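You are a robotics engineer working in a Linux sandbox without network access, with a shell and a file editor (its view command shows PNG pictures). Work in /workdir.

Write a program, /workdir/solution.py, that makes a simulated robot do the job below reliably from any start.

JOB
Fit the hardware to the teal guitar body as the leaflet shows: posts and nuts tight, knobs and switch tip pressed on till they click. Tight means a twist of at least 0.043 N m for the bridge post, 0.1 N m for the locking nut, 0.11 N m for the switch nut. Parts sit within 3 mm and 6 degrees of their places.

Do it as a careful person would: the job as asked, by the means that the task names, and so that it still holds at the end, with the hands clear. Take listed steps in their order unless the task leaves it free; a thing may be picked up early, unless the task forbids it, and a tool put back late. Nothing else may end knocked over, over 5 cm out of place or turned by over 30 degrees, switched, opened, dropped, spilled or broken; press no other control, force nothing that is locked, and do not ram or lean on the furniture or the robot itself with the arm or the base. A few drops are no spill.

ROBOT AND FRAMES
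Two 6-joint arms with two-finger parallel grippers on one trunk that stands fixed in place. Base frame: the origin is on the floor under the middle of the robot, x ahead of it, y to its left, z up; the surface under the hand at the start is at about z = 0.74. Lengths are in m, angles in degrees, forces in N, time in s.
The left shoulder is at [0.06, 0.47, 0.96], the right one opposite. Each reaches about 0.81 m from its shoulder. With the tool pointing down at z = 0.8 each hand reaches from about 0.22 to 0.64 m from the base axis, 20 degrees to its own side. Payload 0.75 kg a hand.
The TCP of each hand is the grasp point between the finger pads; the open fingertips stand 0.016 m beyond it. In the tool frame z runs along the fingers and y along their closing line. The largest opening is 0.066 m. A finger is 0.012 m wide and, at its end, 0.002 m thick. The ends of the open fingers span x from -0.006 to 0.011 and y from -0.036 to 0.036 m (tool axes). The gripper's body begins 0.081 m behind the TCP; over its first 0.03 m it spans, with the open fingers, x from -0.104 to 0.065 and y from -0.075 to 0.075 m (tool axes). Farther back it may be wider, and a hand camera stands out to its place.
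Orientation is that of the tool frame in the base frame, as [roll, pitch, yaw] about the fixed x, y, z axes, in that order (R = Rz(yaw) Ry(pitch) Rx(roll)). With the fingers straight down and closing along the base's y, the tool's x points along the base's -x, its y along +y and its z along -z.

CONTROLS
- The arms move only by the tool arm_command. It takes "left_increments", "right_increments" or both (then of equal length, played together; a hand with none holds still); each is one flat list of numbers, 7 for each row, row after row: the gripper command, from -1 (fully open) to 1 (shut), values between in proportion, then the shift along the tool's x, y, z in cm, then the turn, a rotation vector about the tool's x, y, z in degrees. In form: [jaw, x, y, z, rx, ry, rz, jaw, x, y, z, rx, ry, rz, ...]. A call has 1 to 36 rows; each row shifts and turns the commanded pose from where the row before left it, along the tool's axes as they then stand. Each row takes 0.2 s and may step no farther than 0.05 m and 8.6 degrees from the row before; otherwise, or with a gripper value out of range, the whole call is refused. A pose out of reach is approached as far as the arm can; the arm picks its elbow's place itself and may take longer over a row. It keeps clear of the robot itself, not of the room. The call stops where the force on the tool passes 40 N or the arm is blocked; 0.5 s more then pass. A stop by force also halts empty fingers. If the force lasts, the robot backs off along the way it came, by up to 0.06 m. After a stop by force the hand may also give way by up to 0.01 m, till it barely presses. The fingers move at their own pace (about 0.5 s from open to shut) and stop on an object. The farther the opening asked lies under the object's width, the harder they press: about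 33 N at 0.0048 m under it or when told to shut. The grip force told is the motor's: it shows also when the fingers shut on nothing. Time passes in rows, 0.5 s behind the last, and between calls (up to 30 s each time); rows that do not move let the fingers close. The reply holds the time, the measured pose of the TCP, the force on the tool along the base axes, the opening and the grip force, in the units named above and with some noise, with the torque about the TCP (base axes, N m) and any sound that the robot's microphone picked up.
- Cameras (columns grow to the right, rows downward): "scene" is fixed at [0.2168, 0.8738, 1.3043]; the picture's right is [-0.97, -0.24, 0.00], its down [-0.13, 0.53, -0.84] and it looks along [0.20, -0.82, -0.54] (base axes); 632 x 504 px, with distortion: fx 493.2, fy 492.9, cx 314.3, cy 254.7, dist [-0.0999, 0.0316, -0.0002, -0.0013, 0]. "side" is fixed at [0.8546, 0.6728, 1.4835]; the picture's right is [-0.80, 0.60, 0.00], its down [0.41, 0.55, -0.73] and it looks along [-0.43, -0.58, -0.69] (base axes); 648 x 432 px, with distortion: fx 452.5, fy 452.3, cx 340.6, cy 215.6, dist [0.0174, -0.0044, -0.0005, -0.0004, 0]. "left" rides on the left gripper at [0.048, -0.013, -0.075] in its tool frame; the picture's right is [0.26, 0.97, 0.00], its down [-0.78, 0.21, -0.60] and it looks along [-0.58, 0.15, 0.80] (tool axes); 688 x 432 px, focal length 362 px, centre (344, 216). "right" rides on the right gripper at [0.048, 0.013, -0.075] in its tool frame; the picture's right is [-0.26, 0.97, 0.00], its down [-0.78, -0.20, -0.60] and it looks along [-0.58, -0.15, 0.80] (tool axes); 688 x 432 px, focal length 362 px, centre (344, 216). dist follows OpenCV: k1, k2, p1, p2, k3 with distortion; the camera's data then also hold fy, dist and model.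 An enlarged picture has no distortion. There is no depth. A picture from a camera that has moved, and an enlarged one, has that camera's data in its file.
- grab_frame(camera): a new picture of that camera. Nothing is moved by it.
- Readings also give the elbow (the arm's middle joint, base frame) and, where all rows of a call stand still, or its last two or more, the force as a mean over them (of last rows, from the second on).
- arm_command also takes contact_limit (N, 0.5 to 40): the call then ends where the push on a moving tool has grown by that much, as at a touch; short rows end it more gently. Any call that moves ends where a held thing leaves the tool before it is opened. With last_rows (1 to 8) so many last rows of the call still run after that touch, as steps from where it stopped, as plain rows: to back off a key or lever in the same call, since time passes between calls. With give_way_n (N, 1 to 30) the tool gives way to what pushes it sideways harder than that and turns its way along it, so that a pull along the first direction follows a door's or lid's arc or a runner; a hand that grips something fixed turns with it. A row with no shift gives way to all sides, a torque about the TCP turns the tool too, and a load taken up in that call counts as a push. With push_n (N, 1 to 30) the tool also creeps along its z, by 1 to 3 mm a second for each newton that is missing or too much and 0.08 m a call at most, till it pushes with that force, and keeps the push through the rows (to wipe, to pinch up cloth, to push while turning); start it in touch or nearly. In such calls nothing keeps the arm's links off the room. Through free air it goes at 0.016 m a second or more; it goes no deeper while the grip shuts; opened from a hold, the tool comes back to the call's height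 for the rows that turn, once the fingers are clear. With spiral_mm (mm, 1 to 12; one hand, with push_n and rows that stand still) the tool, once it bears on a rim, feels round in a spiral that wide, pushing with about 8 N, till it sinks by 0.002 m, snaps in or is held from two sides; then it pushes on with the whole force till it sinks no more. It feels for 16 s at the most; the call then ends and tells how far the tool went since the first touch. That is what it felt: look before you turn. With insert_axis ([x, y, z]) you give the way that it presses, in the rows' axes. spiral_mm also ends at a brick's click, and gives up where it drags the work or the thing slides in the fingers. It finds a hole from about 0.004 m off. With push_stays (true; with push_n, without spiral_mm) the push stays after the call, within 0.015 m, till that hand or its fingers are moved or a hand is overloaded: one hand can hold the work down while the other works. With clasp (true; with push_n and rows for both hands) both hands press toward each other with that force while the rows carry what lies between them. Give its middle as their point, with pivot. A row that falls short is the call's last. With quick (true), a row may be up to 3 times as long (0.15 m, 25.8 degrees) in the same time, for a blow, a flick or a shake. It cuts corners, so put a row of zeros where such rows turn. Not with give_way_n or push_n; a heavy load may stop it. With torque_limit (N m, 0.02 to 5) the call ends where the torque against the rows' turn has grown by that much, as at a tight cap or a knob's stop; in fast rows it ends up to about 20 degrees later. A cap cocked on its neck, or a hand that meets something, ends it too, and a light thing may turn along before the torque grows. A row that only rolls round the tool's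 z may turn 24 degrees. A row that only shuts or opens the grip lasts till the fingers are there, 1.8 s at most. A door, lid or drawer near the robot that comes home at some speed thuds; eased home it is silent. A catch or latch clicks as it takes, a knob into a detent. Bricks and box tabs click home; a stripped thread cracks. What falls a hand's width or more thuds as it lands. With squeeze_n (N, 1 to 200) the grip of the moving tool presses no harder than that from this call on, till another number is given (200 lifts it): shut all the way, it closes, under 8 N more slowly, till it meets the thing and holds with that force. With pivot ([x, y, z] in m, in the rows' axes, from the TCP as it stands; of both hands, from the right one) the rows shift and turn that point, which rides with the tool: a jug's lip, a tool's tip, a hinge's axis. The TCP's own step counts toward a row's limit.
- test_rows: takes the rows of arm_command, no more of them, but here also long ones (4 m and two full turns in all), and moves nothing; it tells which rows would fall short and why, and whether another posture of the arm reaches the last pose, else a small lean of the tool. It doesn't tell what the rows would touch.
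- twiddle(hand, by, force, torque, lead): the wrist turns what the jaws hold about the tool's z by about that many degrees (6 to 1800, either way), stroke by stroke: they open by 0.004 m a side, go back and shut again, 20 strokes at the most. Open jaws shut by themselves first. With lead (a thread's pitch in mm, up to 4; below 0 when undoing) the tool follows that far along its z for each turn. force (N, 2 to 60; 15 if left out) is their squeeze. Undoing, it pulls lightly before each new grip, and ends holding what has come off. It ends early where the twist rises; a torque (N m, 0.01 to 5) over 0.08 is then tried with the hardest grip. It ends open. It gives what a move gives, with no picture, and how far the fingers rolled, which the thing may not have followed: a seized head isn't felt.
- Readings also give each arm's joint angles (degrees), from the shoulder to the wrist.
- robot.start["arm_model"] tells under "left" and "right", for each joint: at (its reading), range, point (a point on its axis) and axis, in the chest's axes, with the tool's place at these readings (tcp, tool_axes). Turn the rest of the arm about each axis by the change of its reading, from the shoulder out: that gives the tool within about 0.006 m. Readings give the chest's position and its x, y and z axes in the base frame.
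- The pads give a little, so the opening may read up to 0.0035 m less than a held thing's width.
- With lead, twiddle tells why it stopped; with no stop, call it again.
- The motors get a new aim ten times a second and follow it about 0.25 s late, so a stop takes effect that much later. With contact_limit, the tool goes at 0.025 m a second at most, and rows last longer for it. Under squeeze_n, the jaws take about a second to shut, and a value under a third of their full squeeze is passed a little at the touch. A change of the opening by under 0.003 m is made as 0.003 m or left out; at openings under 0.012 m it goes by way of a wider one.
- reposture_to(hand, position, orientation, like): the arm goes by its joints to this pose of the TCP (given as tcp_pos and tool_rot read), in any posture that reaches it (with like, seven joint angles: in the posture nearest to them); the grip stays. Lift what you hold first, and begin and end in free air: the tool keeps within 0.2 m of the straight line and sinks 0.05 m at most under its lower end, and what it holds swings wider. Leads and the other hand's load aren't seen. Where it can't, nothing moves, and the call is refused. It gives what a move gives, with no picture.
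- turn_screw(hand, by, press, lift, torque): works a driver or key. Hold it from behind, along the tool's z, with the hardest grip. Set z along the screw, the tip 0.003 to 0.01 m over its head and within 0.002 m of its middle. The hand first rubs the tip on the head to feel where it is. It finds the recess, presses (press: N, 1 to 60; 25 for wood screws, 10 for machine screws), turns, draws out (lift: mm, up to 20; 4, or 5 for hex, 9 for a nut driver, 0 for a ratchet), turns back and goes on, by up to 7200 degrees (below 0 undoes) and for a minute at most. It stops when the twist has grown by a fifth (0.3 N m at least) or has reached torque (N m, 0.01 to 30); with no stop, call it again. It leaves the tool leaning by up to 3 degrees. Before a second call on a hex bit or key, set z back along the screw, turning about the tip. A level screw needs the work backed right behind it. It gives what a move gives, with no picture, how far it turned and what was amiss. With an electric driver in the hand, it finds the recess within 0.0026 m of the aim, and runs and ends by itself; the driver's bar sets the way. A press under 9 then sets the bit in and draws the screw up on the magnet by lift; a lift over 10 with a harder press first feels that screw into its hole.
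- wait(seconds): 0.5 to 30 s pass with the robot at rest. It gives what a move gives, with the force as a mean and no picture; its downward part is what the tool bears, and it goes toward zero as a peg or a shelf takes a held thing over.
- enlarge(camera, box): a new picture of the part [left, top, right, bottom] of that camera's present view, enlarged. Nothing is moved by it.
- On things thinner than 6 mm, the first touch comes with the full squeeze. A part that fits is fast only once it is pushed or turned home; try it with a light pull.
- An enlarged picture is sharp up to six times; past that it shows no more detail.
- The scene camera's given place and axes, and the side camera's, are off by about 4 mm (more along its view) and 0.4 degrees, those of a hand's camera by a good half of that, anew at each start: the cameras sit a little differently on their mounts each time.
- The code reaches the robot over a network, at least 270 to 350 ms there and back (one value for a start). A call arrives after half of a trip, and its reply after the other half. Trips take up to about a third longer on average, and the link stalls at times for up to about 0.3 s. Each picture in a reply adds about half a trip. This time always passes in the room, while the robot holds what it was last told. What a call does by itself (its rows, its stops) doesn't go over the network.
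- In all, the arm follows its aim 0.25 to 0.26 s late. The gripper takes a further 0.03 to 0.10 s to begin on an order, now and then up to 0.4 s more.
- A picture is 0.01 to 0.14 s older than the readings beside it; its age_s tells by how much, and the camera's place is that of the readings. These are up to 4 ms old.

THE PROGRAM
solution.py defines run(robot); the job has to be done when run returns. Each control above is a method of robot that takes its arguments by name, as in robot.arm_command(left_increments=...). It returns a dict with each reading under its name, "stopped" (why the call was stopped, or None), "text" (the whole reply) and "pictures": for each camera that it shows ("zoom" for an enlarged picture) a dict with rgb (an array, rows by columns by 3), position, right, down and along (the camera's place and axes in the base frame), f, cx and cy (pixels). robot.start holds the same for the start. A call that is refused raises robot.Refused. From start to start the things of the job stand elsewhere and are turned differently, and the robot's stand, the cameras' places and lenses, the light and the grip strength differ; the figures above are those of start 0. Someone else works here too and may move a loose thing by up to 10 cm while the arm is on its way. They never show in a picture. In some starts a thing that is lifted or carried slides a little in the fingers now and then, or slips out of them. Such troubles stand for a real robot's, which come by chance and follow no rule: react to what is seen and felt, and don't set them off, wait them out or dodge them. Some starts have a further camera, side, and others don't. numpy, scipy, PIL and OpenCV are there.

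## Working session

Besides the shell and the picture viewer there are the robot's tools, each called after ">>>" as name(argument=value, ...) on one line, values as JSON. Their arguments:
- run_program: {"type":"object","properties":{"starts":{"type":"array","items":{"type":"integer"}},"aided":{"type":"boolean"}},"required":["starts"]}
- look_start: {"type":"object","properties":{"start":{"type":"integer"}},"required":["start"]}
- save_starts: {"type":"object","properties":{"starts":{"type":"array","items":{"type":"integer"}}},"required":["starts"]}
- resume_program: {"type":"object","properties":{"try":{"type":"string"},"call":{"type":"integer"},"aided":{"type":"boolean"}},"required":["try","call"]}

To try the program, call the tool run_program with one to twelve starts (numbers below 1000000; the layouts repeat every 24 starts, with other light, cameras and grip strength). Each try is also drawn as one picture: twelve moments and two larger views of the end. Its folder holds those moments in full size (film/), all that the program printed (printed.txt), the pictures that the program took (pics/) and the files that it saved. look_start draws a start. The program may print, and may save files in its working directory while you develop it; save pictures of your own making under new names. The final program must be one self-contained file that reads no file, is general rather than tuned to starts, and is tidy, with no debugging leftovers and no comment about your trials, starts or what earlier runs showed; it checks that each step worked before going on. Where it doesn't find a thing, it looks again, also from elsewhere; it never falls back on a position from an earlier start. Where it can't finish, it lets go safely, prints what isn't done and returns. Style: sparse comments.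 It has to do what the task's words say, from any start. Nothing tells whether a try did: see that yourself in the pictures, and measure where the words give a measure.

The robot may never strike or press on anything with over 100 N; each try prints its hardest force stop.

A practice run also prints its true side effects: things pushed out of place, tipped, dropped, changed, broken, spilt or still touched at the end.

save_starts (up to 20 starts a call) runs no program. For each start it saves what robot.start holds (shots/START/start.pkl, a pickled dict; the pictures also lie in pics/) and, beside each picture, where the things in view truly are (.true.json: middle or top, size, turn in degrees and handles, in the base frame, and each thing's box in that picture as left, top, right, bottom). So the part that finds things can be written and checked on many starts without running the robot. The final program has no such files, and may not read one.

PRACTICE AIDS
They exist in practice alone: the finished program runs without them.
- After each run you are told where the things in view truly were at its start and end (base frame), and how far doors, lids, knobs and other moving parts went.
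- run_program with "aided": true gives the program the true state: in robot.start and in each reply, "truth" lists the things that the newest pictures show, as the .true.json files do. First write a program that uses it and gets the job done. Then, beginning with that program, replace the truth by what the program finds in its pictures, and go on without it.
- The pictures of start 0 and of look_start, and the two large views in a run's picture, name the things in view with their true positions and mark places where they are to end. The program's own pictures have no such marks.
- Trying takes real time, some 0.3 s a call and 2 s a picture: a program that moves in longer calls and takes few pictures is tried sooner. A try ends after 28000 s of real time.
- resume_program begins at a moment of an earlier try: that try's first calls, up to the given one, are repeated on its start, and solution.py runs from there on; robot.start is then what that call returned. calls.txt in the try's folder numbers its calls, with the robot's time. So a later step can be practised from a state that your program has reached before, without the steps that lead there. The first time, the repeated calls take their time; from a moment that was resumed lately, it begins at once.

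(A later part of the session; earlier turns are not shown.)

```bash
cd /workdir; wc -l src/*.py; cat src/p1_core.py src/p2_vision.py
```

```text
   420 src/p1_core.py
   263 src/p2_vision.py
   100 src/p3_models.py
   161 src/p4_calibrate.py
   208 src/p5_world.py
   136 src/p6_motion.py
   228 src/p7_find.py
   246 src/p8_plan.py
   381 src/p9_skills.py
   152 src/pA_job.py
  2295 total
"""Fits the hardware to the teal guitar body in the order of the leaflet."""
import itertools

import cv2
import numpy as np
from scipy.sparse import coo_matrix
from scipy.sparse.csgraph import connected_components
from scipy.spatial.distance import cdist
from scipy.spatial.transform import Rotation

MM = 0.001
UP = np.array([0., 0., 1.])
JOINTS = [0, 1, 3, 4, 5, 6]
WIDE = 0.066
BENCH = 0.74
rad, deg, norm = np.radians, np.degrees, np.linalg.norm


class Trouble(Exception):
    """A step did not work and may be tried again."""


def require(condition, complaint):
    if not condition:
        raise Trouble(complaint)


# ---------------------------------------------------------------- geometry

def unit(v):
    v = np.asarray(v, float)
    return v / np.maximum(norm(v, axis=-1, keepdims=True), 1e-12)


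def turn(v):
    return Rotation.from_rotvec(v).as_matrix()


def rotvec(R):
    return Rotation.from_matrix(R).as_rotvec()


def about(k, angle):
    c, s = np.cos(angle), np.sin(angle)
    i, j = (k + 1) % 3, (k + 2) % 3
    R = np.zeros(np.shape(angle) + (3, 3))
    R[..., k, k], R[..., i, i], R[..., j, j], R[..., j, i], R[..., i, j] = 1, c, c, s, -s
    return R


def flip(R):
    return np.swapaxes(R, -1, -2)


def apply(R, v):
    return (R @ np.asarray(v, float)[..., None])[..., 0]


def square(M):
    U, _, V = np.linalg.svd(M)
    return U @ V


def heading(a):
    return about(2, rad(a))[..., 0]


def bearing(v):
    return deg(np.arctan2(v[..., 1], v[..., 0]))


def wrap(a):
    return (a + 180) % 360 - 180


def angle_between(a, b):
    return deg(np.arccos(np.clip(np.sum(unit(a) * unit(b), -1), -1, 1)))


def hand_axes(yaw=0., lean=0., roll=0.):
    """Fingers down and swung forward by lean, the camera looking toward the bearing yaw."""
    return about(2, rad(yaw)) @ about(0, rad(roll)) @ about(1, rad(180 - np.asarray(lean, float)))


class Pose:
    def __init__(self, p=(0, 0, 0), R=np.eye(3)):
        self.p, self.R = np.array(p, float), np.array(R, float)

    def __matmul__(self, other):
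        if isinstance(other, Pose):
            return Pose(self.p + apply(self.R, other.p), self.R @ other.R)
        return self.p + apply(self.R, other)

    def __add__(self, shift):
        return Pose(self.p + shift, self.R)

    def __getitem__(self, i):
        shape = np.broadcast_shapes(self.p.shape[:-1], self.R.shape[:-2])
        return Pose(np.broadcast_to(self.p, shape + (3,))[i], np.broadcast_to(self.R, shape + (3, 3))[i])

    @property
    def inv(self):
        return Pose(-apply(flip(self.R), self.p), flip(self.R))

    @property
    def axis(self):
        return self.R[..., 2]

    def turned(self, R, point):
        return Pose(point + apply(R, self.p - point), R @ self.R)


# ---------------------------------------------------------------- pictures

def gradients(rgb):
    gx, gy = (cv2.Sobel(rgb, cv2.CV_32F, *d, scale=1 / 8) for d in ((1, 0), (0, 1)))
    return np.dstack([cv2.transform(a * b, np.full((1, 3), 1 / 3)) for a, b in ((gx, gx), (gx, gy), (gy, gy))])


class Picture:
    copies = {}

    def __init__(self, rgb, f, centre, pose):
        self.rgb, self.f, self.c, self.pose = rgb, f, np.array(centre, float), pose
        self.fingers, self.levels = [], {}

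    def project(self, X):
        c = (np.asarray(X) - self.pose.p) @ self.pose.R
        return c[..., :2] / np.maximum(c[..., 2:], 1e-4) * self.f + self.c

    def ray(self, uv):
        uv = (np.asarray(uv, float) - self.c) / self.f
        return np.concatenate([uv, np.ones_like(uv[..., :1])], -1) @ self.pose.R.T

    def on_level(self, uv, z):
        d = self.ray(uv)
        return self.pose.p + d * (z - self.pose.p[2]) / np.minimum(d[..., 2:], -1e-3)

    def grain(self, X):
        """Size of a pixel at X."""
        return max((X - self.pose.p) @ self.pose.axis, 0.02) / self.f

    def free(self):
        """Mask of what the fingers leave in view."""
        if 'free' not in self.levels:
            mask = np.zeros(self.rgb.shape[:2], np.uint8)
            mask[2:-2, 2:-2] = 1
            for corners in self.fingers:
                uv = np.clip(corners[:, :2] / np.maximum(corners[:, 2:], 5 * MM) * self.f + self.c, -3e4, 3e4)
                cv2.fillConvexPoly(mask, cv2.convexHull(uv.astype(np.int32)), 0)
            self.levels['free'] = mask
        return self.levels['free']

    def sees(self, X):
        uv = np.round(self.project(X)).astype(int)
        h, w = self.rgb.shape[:2]
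        return self.free()[np.clip(uv[..., 1], 0, h - 1), np.clip(uv[..., 0], 0, w - 1)] > 0

    def shrunk(self, factor):
        """A smaller copy that carries its colour gradients; the latest copies are kept."""
        key = self, max(0, int(round(2 * np.log2(factor))))
        small = self.copies.pop(key, None)
        if small is None:
            s = 2 ** (-key[1] / 2)
            whole = max(1, int(0.5 / s))
            rows, columns = np.array(self.rgb.shape[:2]) // whole
            coarse = cv2.resize(self.rgb[:rows * whole, :columns * whole].astype(np.float32), (columns, rows), interpolation=cv2.INTER_AREA)
            blurred, shift = cv2.GaussianBlur(coarse, (0, 0), 0.8 / s / whole), s * (whole - 1) / 2
            frame, size = np.array([[s * whole, 0, shift], [0, s * whole, shift]]), (int(self.rgb.shape[1] * s), int(self.rgb.shape[0] * s))
            small = Picture(cv2.warpAffine(blurred, frame, size, borderMode=cv2.BORDER_REPLICATE), self.f * s, self.c * s, None)
            small.fingers, small.tensor = self.fingers, gradients(small.rgb)
            while sum(p.rgb.size for p in self.copies.values()) > 3e6 or len(self.copies) > 60:
                del self.copies[next(iter(self.copies))]
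        small.pose, self.copies[key] = self.pose, small
        return small


# ---------------------------------------------------------------- arms

class Arm:
    LOW = rad([-120, -60, 22, -140, 12, -169])
    HIGH = rad([120, 70.5, 150, 140, 122, 169])
    STIFFNESS = np.array([245, 245, 245, 120, 140, 10])

    def __init__(self, bot, side):
        self.bot, self.side, self.sign = bot, side, 1 if side == 'right' else -1
        start = bot.robot.start
        model = start['arm_model'][side]
        points, q = np.array(model['point']), rad(model['at'])[JOINTS]
        self.shoulder = points[1] + start['chest position']
        upper = points[3] - points[1]
        self.links = norm(upper), norm(points[5] - points[3]), norm(model['tcp'] - points[5])
        self.crank = np.arctan2(upper @ heading(deg(self.sign * q[0])), upper[2]) - q[1]
        tool = Pose(np.add(model['tcp'], start['chest position']), square(np.array(model['tool_axes']).T))
        self.lens = tool.inv @ camera_pose(start['pictures'][side])
        self.offset, self.mount = np.zeros(6), np.zeros(6)
        self.jaw, self.held = -1., None
        self.read(start)
        self.aim, self.bias = self.q.copy(), np.zeros((2, 6))

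    def skeleton(self, q):
        swing = about(2, self.sign * q[..., 0])
        elbow = self.shoulder + self.links[0] * (swing @ about(1, q[..., 1] + self.crank))[..., 2]
        R = swing @ about(1, q[..., 1] + q[..., 2])
        wrist = elbow + self.links[1] * R[..., 2]
        R = R @ about(2, self.sign * q[..., 3]) @ about(1, q[..., 4]) @ about(2, self.sign * q[..., 5])
        return elbow, wrist, Pose(wrist + self.links[2] * R[..., 2], R)

    def forward(self, q):
        return self.skeleton(np.asarray(q))[2]

    def inverse(self, pose):
        a, b, c = self.links
        w = pose.p - c * pose.axis - self.shoulder
        swing, d = np.arctan2(w[..., 1], w[..., 0]), norm(w, axis=-1)
        bend = np.arccos(np.clip((d * d - a * a - b * b) / (2 * a * b), -1, 1))
        lift = np.arccos(w[..., 2] / d) - np.arctan2(b * np.sin(bend), a + b * np.cos(bend))
        M = flip(about(2, swing) @ about(1, lift + bend)) @ pose.R
        return np.stack([self.sign * swing, lift - self.crank, bend + self.crank,
                         self.sign * np.arctan2(M[..., 1, 2], M[..., 0, 2]), np.arccos(np.clip(M[..., 2, 2], -1, 1)),
                         self.sign * np.arctan2(M[..., 2, 1], -M[..., 2, 0])], -1)

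    def tool(self, q=None):
        """Where the tool truly is at these readings."""
        return self.forward((self.q if q is None else q) + self.offset)

    def solve(self, pose):
        return self.inverse(pose) - self.offset

    def reach(self, pose):
        """Like solve, but leans the tool about its fingertips by as much as keeps the elbow bent."""
        a, b, c = self.links
        for _ in range(3):
            wrist = pose.p - c * pose.axis - self.shoulder
            hinge = np.cross(pose.axis, unit(wrist))
            excess = norm(wrist, axis=-1, keepdims=True) - norm([a + b * np.cos(rad(26) - self.crank), b * np.sin(rad(26) - self.crank)])
            pose = pose.turned(turn(unit(hinge) * np.clip(excess / (c + PAD[2]), 0, 0.1)), pose @ PAD)
        return np.clip(self.solve(pose), self.LOW - rad(4), self.HIGH - rad(1))

    def room(self, q):
        """Degrees to the nearest joint limit, or about so many to where the wrist would meet the trunk."""
        reach = self.links[0] * np.sin(q[..., 1:2] + self.crank) + self.links[1] * np.sin(q[..., 1:2] + q[..., 2:3])
        wrist = self.shoulder + reach * heading(deg(self.sign * q[..., 0]))
        return np.minimum(deg(np.minimum(q - self.LOW, self.HIGH - q).min(-1)), 500 * (norm(wrist[..., :2], axis=-1) - 0.18))

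    def eye(self):
        return Pose(self.lens.p + self.mount[:3], turn(self.mount[3:]) @ self.lens.R)

    def jacobian(self, q):
        here, there = self.forward(q), self.forward(q + 1e-5 * np.eye(6))
        return np.c_[there.p - here.p, rotvec(there.R @ here.R.T)].T / 1e-5

    def leverage(self, q, point):
        """How each joint moves a point of the tool."""
        J = self.jacobian(q + self.offset)
        return J[:3] + np.cross(J[3:].T, self.tool(q).R @ point).T

    def read(self, reply):
        s = self.side
        q = rad(reply[s + '_joint angles'])[JOINTS]
        pose = self.forward(q)
        seen = Rotation.from_euler('xyz', reply[s + '_tool_rot'], degrees=True).as_matrix()
        weight = np.array([8, 8, 8, 1, 1, 1.])
        miss = np.r_[reply[s + '_tcp_pos'] - pose.p, rotvec(seen @ pose.R.T)]
        A = np.vstack([self.jacobian(q) * weight[:, None], np.eye(6)])
        self.q = q + np.linalg.lstsq(A, np.r_[miss * weight, np.zeros(6)], rcond=None)[0]
        self.opening, self.squeeze = reply[s + '_opening'], reply[s + '_grip_force']
        self.force = np.array(reply.get(s + '_mean force', reply[s + '_contact_force']))
        self.torque = np.array(reply[s + '_torque'])

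    def rows(self, path):
        """Tool increments along a list of joint aims; a number in the list sets the jaw's opening."""
        rows = []
        for q in path:
            if np.ndim(q) == 0:
                self.jaw = float(np.clip(1 - 2 * q / WIDE, -1, 1))
                continue
            n = 1
            while True:
                poses = self.forward(np.linspace(self.aim, q, n + 1))
                steps = poses[:-1].inv @ poses[1:]
                if norm(steps.p, axis=1).max() < (0.03 if self.held else 0.049) and deg(norm(rotvec(steps.R), axis=1)).max() < 8.5:
                    break
                n += 1
            rows += np.c_[np.full(n, self.jaw), steps.p * 100, deg(rotvec(steps.R))].tolist()
            self.aim = np.array(q)
        return rows

    def play(self, path, **options):
        rows = self.rows(path)
        for i in range(0, len(rows), 36):
            reply = self.bot.call('arm_command', **{self.side + '_increments': np.ravel(rows[i:i + 36]).tolist()}, **options)
            if reply['stopped'] or self.side + ' hand out of reach' in reply['text']:
                self.jaw = rows[i:i + 36][-1][0]
                self.reset()
                break
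        return reply

    def relax(self):
        """Takes the aim back, so that it just holds the arm where it is."""
        self.play([self.q + self.lags(self.q).mean(0)])

    def reset(self):
        """Like relax, by an absolute pose: the robot's aim drifts away from the sum of many increments."""
        self.bias = 0 * self.bias
        self.aim = self.q + self.lags(self.q).mean(0)
        pose = self.forward(self.aim)
        try:
            self.bot.call('reposture_to', hand=self.side, position=pose.p.tolist(), like=np.insert(deg(self.aim), 2, 0).tolist(),
                          orientation=Rotation.from_matrix(pose.R).as_euler('xyz', degrees=True).tolist())
        except self.bot.robot.Refused as refusal:
            print(refusal)

    def lags(self, q):
        """How far each joint's aim must lead to turn it down and to turn it up, for sag and friction."""
        reach = norm((self.skeleton(q)[1] - self.shoulder)[:2])
        sag = rad([0, -0.32 - 1.9 * reach, -0.55, 0, -0.12, 0])
        friction = rad([0.25, 0.42 + 0.85 * reach, 0.42, 0.14, 0.1, 0.33])
        return np.array([sag - friction, sag + friction]) + self.bias

    def strain(self):
        """How far the aim lies beyond the tool, more than sag and friction account for."""
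        lead = self.aim - self.q
        return self.jacobian(self.q)[:3] @ (lead - np.clip(lead, *self.lags(self.q)))

    def learn(self, before, gain):
        moved = np.array([self.q - before < -rad(0.08), self.q - before > rad(0.08)])
        miss = np.clip(self.aim - self.q - self.lags(self.q), -rad(0.5), rad(0.5)) * moved
        self.bias = self.bias + gain * (0.6 * miss + 0.4 * miss.sum(0))

    def move(self, goals, gain=0., rest=1, push=0.):
        """Goes through joint goals, aiming ahead of each and pushing straight down by push; a number among them sets the jaw's opening."""
        path, before, last, lead = [], self.q, self.q, self.aim - self.q
        for goal in goals:
            if np.ndim(goal):
                down, up = self.lags(goal)
                lead = np.where(abs(goal - last) < rad(0.03), np.clip(lead, down, up), np.where(goal > last, up, down))
                before, last, goal = last, goal, goal + lead - (push and push * self.leverage(goal, PAD)[2] / self.STIFFNESS)
            path.append(goal)
        reply = self.play(path + path[-1:] * rest)
        if not reply['stopped']:
            self.learn(self.q - (last - before) * 3, gain)
        return reply

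    def nudge(self, point, shift, way, gain=0.5, give=1.5 * MM):
        """Shifts a point of the tool without turning the aim, which keeps the robot's own solver steady.

        The three big joints are aimed through their dead bands; along way the point may miss by about give."""
        J = self.jacobian(self.aim)
        follow = np.vstack([np.eye(3), -np.linalg.solve(J[3:, 3:], J[3:, :3])])
< truncated lines 363-392 >
...v = np.clip(344 + 362 * c[0] / c[2], w, 688 - w), np.clip(216 + 362 * c[1] / c[2], h, 432 - h)
            box = [float(x) for x in (u - w, v - h, u + w, v + h)]
            data = self.bot.call('enlarge', camera=self.side, box=box)['pictures']['zoom']
        self.q = self.inverse(camera_pose(data) @ self.lens.inv)
        picture = Picture(data['rgb'], data['f'], (data['cx'] - 0.5, data['cy'] - 0.5), None)
        picture.arm, picture.q, picture.opening, picture.fingers = self, self.q.copy(), self.opening, self.masks(not at_load)
        return self.place_picture(picture)

    def place_picture(self, picture):
        picture.tool = self.tool(picture.q)
        picture.pose = picture.tool @ self.eye()
        return picture

    def masks(self, load=True):
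        """Corners of what stands in the camera's view, in its frame."""
        return [self.eye().inv @ corners for corners in finger_hulls(self.opening) + self.load() * load]

    def load(self):
        return [self.held.grip @ self.held.kind.shape.corners] if self.held else []


def camera_pose(data):
    return Pose(data['position'], square(np.array([data['right'], data['down'], data['along']]).T))


class Bot:
    def __init__(self, robot):
        self.robot, self.calls, self.clicks = robot, 0, 0
        self.left, self.right = self.arms = Arm(self, 'left'), Arm(self, 'right')

    def call(self, name, **arguments):
        reply = getattr(self.robot, name)(**arguments)
        self.calls += 1
        self.clicks += any(sound in reply.get('text', '').partition('heard')[2] for sound in ('snap', 'click'))
        if 'clock' in reply:
            for arm in self.arms:
                arm.read(reply)
        return reply

    def nearer(self, X):
        return min(self.arms, key=lambda arm: norm(X - arm.shoulder))


# ---------------------------------------------------------------- edge models

class Turned:
    """A solid of revolution, from its outline of (radius, height) in mm, walked with the inside on the left."""

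    def __init__(self, outline, faint=()):
        self.outline = np.array(outline, float) * MM
        self.faint, self.cache = faint, {}
        self.radius, self.height = self.outline.max(0)
        self.solid = np.zeros((600, 250), np.uint8)
        cv2.fillPoly(self.solid, [np.round(self.outline * 1e4 + [10, 100]).astype(np.int32)], 1)
        self.solid[:, :11] = self.solid[:, 11:12]
        self.solid = cv2.erode(self.solid, np.ones((3, 3), np.uint8))
        r, z = resample(self.outline, 0.7 * MM)[0].T
        self.cloud = np.vstack([circle(0, 0, z, r, 8 + int(9000 * r)) for r, z in zip(r, z)])
        self.corners = np.vstack([circle(0, 0, z, r, 12) for r, z in cv2.convexHull(np.float32(self.outline))[:, 0] if r > 0])

    def edges(self, eye, step):
        """Points and tangents of the creases and silhouettes that show from eye."""
        eye = eye - UP * self.height / 2
        key = tilt, far, step = 4 * round(deg(np.arctan2(np.hypot(*eye[:2]), eye[2])) / 4), round(np.log2(norm(eye))), step
        if key not in self.cache:
            self.cache[key] = self.trace(about(1, rad(tilt)) @ UP * 2. ** far + UP * self.height / 2, step)
        return self.cache[key] @ about(2, -np.arctan2(eye[1], eye[0]))

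    def trace(self, eye, step):
        points, tangents = [], []
        for i, ((r, z), (r1, z1)) in enumerate(zip(self.outline, np.roll(self.outline, -1, 0))):
            if r > 0 and i not in self.faint:
                a = np.linspace(0, 2 * np.pi, max(8, int(2 * np.pi * r / step)), endpoint=False)
                points.append(np.c_[r * np.cos(a), r * np.sin(a), np.full(len(a), z)])
                tangents.append(np.c_[-np.sin(a), np.cos(a), 0 * a])
            if z1 - z > 0.9 * MM and r > 0:
                c = (r + (r1 - r) / (z1 - z) * (eye[2] - z)) / max(norm(eye[:2]), 1e-6)
                n = max(1, int(np.hypot(r1 - r, z1 - z) / step))
                for side in (-1, 1) if abs(c) < 1 else ():
                    out = heading(bearing(eye) + side * deg(np.arccos(c)))
                    foot, along = out * r + UP * z, out * (r1 - r) + UP * (z1 - z)
                    points.append(foot + along * (np.arange(n)[:, None] + 0.5) / n)
                    tangents.append(np.tile(unit(along), (n, 1)))
        edges = np.array([np.vstack(points), np.vstack(tangents)])
        return edges[:, ~self.hides(edges[0], eye)]

    def hides(self, points, eye):
        march = np.r_[0.2, 0.4, 0.7, np.arange(1, 36, 0.7)] * MM
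        X = points[:, None] + unit(eye - points)[:, None] * march[:, None]
        r = np.clip(np.hypot(X[..., 0], X[..., 1]) * 1e4 + 10.5, 0, 249).astype(int)
        return self.solid[np.clip(X[..., 2] * 1e4 + 100.5, 0, 599).astype(int), r].any(1)


class Drawn:
    """Closed curves that show from above, in mm."""

    def __init__(self, *curves):
        self.curves, self.cache = curves, {}

    def edges(self, eye, step):
        if step not in self.cache:
            self.cache[step] = np.hstack([resample(np.array(c) * MM, step) for c in self.curves])
        return self.cache[step]


class Flat(Drawn):
    """A flat thing: its outline at the top, further tiers of its body, and other curves that show on it."""

    def __init__(self, outline, *marks, tiers=()):
        super().__init__(outline, *tiers, *marks)
        self.tops = [np.array(c) * MM for c in (outline, *tiers)]
        self.radius, self.height = norm(self.tops[0][:, :2], axis=1).max(), self.tops[-1][0, 2]
        self.cloud = np.vstack([filled(c) for c in self.tops])


class Plate(Flat):
    """A flat part as it shows from any side; a wall's far rim shows where it faces the eye by more than glance."""

    def __init__(self, outline, *marks, tiers=(), holes=(), windows=(), dots=(), glance=0.65):
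        super().__init__(outline, *holes, *windows, *marks, tiers=tiers)
        self.faces = [(c, UP, i <= len(tiers)) for i, c in enumerate(self.curves)] + [(level(c, 0), -UP, False) for c in holes]
        self.faces += [(level(c, 0), -UP, True) for c in (outline, *[w[::-1] for w in windows])]
        self.faces += [(c * (1, side, 1), (0, side, 0), False) for c in dots for side in (1, -1)]
        self.glance, self.rim, rim = glance, resample(self.tops[0], 0.7 * MM), resample(self.tops[0], 6 * MM)[0]
        self.cloud = np.vstack([self.cloud, filled(level(self.tops[0], 0)), *[level(self.rim[0], z) for z in np.arange(0, rim[0, 2], 0.7 * MM)]])
        self.corners = np.vstack([rim, level(rim, 0), *[resample(c, 6 * MM)[0] for c in self.tops[1:]]])

    def edges(self, eye, step):
        if step not in self.cache:
            found = [(*resample(np.array(c) * MM, step), face, wall) for c, face, wall in self.faces]
            self.cache[step] = np.hstack([(p, t, 0 * p + face, np.cross(t, UP) * wall) for p, t, face, wall in found])
        points, _, face, wall = edges = self.cache[step]
        view = unit(eye - points)
        seen = (np.sum(face * view, 1) > 0.3 * (face[:, 2] == 0)) | (np.sum(wall * view, 1) > self.glance)
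        rim, view = self.rim[0], unit(eye - self.rim[0])
        facing = np.sum(self.rim[1][:, ::-1][:, 1:] * (1, -1) * view[:, :2], 1) > 0
        ends = rim[(facing != np.roll(facing, 1)) & (abs(view[:, 2]) < np.sqrt(1 - self.glance ** 2))]
        upright = (ends * (1, 1, 0) + np.arange(step / 2, rim[0, 2], step)[:, None, None] * UP).reshape(-1, 3)
        return np.hstack([edges[:2, seen], (upright, 0 * upright + UP)])


class Group:
    """Shapes at their places, in mm."""

    def __init__(self, *members):
        self.members = [(shape, np.array(at, float) * MM) for shape, at in members]

    def edges(self, eye, step):
        found = []
        for shape, at in self.members:
            points, tangents = shape.edges(eye - at, step)
            edges = np.c_[points + at, tangents]
            for other, there in self.members:
                if isinstance(other, Turned) and there is not at and norm((there - at)[:2]) < 10 * MM:
                    edges = edges[~other.hides(edges[:, :3] - there, eye - there)]
            found.append(edges)
        return np.split(np.vstack(found), 2, 1)


class Above:
    """What shows of a shape above a height in mm."""

    def __init__(self, shape, z):
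        self.shape, self.z = shape, z * MM

    def edges(self, eye, step):
        edges = np.array(self.shape.edges(eye, step))
        return edges[:, edges[0, :, 2] > self.z]


def resample(curve, step):
    """Evenly spaced points and tangents of a closed curve."""
    closed = np.vstack([curve, curve[:1]])
    run = np.r_[0, np.cumsum(norm(np.diff(closed, axis=0), axis=1))]
    n = max(6, int(run[-1] / step))
    s = (np.arange(n) + 0.5) * run[-1] / n
    i = np.searchsorted(run, s) - 1
    along = unit(closed[i + 1] - closed[i])
    return closed[i] + along * (s - run[i])[:, None], along


def filled(curve, step=0.7 * MM):
    """Points that cover the inside of a level curve."""
    low = curve.min(0)
    cells = np.round((curve - low)[:, 1::-1] / step).astype(np.int32)
    inside = np.argwhere(cv2.fillPoly(np.zeros(cells.max(0)[::-1] + 1, np.uint8), [cells], 1))
    return low + np.c_[inside, 0 * inside[:, 0]] * step


def level(points, z):
    return np.c_[np.array(points, float)[:, :2], np.full(len(points), z)]


def circle(x, y, z, r, n=32):
    a = np.linspace(0, 2 * np.pi, n, endpoint=False)
    return np.c_[x + r * np.cos(a), y + r * np.sin(a), 0 * a + z]


def oblong(x, y, z, length, width, corner):
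    a = rad(np.arange(4)[:, None] * 90 + np.linspace(0, 90, 9)).ravel()
    sx, sy = np.repeat([1, -1, -1, 1], 9), np.repeat([1, 1, -1, -1], 9)
    points = np.c_[x + sx * (length / 2 - corner) + corner * np.cos(a), y + sy * (width / 2 - corner) + corner * np.sin(a), 0 * a + z]
    return points[norm(points - np.roll(points, 1, 0), axis=1) > 1e-6]


# ---------------------------------------------------------------- fitting

def edge_strength(tensor, nx, ny):
    across = tensor[..., 0] * nx * nx + 2 * tensor[..., 1] * nx * ny + tensor[..., 2] * ny * ny
    along = tensor[..., 0] + tensor[..., 2] - across
    return np.maximum(np.sqrt(np.maximum(across, 0)) - 1.5 * np.sqrt(np.maximum(along, 0)), 0)


def saturate(strength):
    return strength ** 2 / (strength ** 2 + 5.)


def outline_in(picture, shape, pose, step):
    """The model's edge points in the room and in the picture, with their normals there."""
    points, tangents = shape.edges(pose.inv @ picture.pose.p, step)
    X = pose @ points
    uv = picture.project(X)
    t = unit(picture.project(X + tangents @ pose.R.T * 1e-4) - uv)
    return X, uv, np.c_[t[:, 1], -t[:, 0]]


def probe(picture, shape, pose, slack, step, within=1.):
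    """Seeks the nearest picture edge across each model edge; gives its distance and how well it matches."""
    small = picture.shrunk(slack / 1.6 / picture.grain(pose.p))
    X, uv, n = outline_in(small, shape, pose, step)
    seen = small.sees(X) & (norm(X - picture.pose.p, axis=1) < within)
    X, uv, n = X[seen], uv[seen], n[seen]
    if len(X) < 6:
        return None
    grain = (X - small.pose.p) @ small.pose.axis / small.f
    spread = max(slack / np.median(grain), 0.7)
    offsets = np.linspace(-3, 3, 19) * spread
    taps = (uv[:, None] + n[:, None] * offsets[:, None]).astype(np.float32)
    s = edge_strength(cv2.remap(small.tensor, taps, None, cv2.INTER_LINEAR), n[:, :1], n[:, 1:])
    a, b, c = s[:, :-2], s[:, 1:-1], s[:, 2:]
    d = offsets[1:-1] + spread / 3 * np.clip(0.5 * (a - c) / np.minimum(a - 2 * b + c, -1e-6), -0.5, 0.5)
    match = saturate(b) * ((b >= a) & (b >= c)) * np.exp(-0.5 * (d / spread) ** 2)
    i = np.arange(len(X)), match.argmax(1)
    across = n @ small.pose.R[:, :2].T
    rays = X - small.pose.p
    slope = across - small.pose.axis * (np.sum(across * rays, 1) / (rays @ small.pose.axis))[:, None]
    return X, slope, d[i] * grain, match[i], seen.mean()


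def freedom(*ways):
    """Rows of (shift, turn) that a fit may use, each scaled to one standard deviation."""
    return np.array([np.r_[way * size, 0, 0, 0] if kind == 'shift' else np.r_[0, 0, 0, way * rad(size)]
                     for kind, way, size in ((k, np.array(w, float), s) for k, w, s in ways)])


def level_freedom(shift=0.01, height=0., yaw=0.):
    return freedom(('shift', (1, 0, 0), shift), ('shift', (0, 1, 0), shift), ('shift', UP, height), ('turn', UP, yaw))


def fit(pictures, shape, pose, ways, slacks=(0.8, 0.5, 0.3, 0.2, 0.15), step=0.6 * MM, pivot=None):
    """Refines a pose against the pictures; gives it with the share of its edges that match and that show."""
    start, x = pose, np.zeros(len(ways))
    pivot = start.p if pivot is None else pivot
    for slack in [*slacks, slacks[-1]]:
        found = [f for f in (probe(p, shape, pose, slack * MM, step) for p in pictures) if f]
        if not found:
            return start, 0., 0.
        X, slope, d, match = (np.concatenate([f[k] for f in found]) for k in range(4))
        A = np.c_[slope, np.cross(X - pivot - (x @ ways)[:3], slope)] @ ways.T
        dx = np.zeros(len(ways))
        for _ in range(3):
            w = match / (1 + ((d - A @ dx) / (0.6 * slack * MM)) ** 2) / (2 * slack * MM) ** 2
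            dx = np.linalg.solve(A.T * w @ A + np.eye(len(ways)), A.T @ (w * d) - x)
        x += dx
        move = x @ ways
        pose = start.turned(turn(move[3:]), pivot) + move[:3]
    return pose, float(match.mean()), float(np.mean([f[4] for f in found]))


def responses(small):
    """For twelve directions, how much more of an edge each pixel shows than its surroundings."""
    if 'responses' not in small.levels:
        maps = np.float32([saturate(edge_strength(small.tensor, np.cos(a), np.sin(a))) for a in np.arange(12) * np.pi / 12])
        maps = np.where(small.free() > 0, maps - cv2.blur(maps.mean(0), (7, 7)), np.float32(0.12))
        small.levels['responses'] = np.pad(maps, ((0, 0), (100, 100), (100, 100)), constant_values=0.05)
    return small.levels['responses']


def scores(small, uv, normals, r):
    """The summed response under these edge pixels, for each shift of up to r pixels."""
    windows = np.lib.stride_tricks.sliding_window_view(responses(small), (2 * r + 1,) * 2, (1, 2))
    u, v = np.clip(np.round(uv).astype(int) + 100 - r, 0, np.array(windows.shape[2:0:-1]) - 1).T
    return windows[np.round(np.arctan2(normals[:, 1], normals[:, 0]) * 12 / np.pi).astype(int) % 12, v, u].sum(0)


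def slide(picture, shape, pose, reach, grain=0.45 * MM, step=1. * MM):
    """Slides the model's picture about by up to reach; gives the best score and the pose on the same level."""
    small = picture.shrunk(grain / picture.grain(pose.p))
    X, uv, n = outline_in(small, shape, pose, step)
    r = int(min(reach / small.grain(pose.p), 48)) + 1
    _, best, _, at = cv2.minMaxLoc(scores(small, uv, n, r))
    middle = X.mean(0)
    moved = small.on_level(small.project(middle) + at - r, middle[2])
    return best / len(X), pose + (moved - middle)
```

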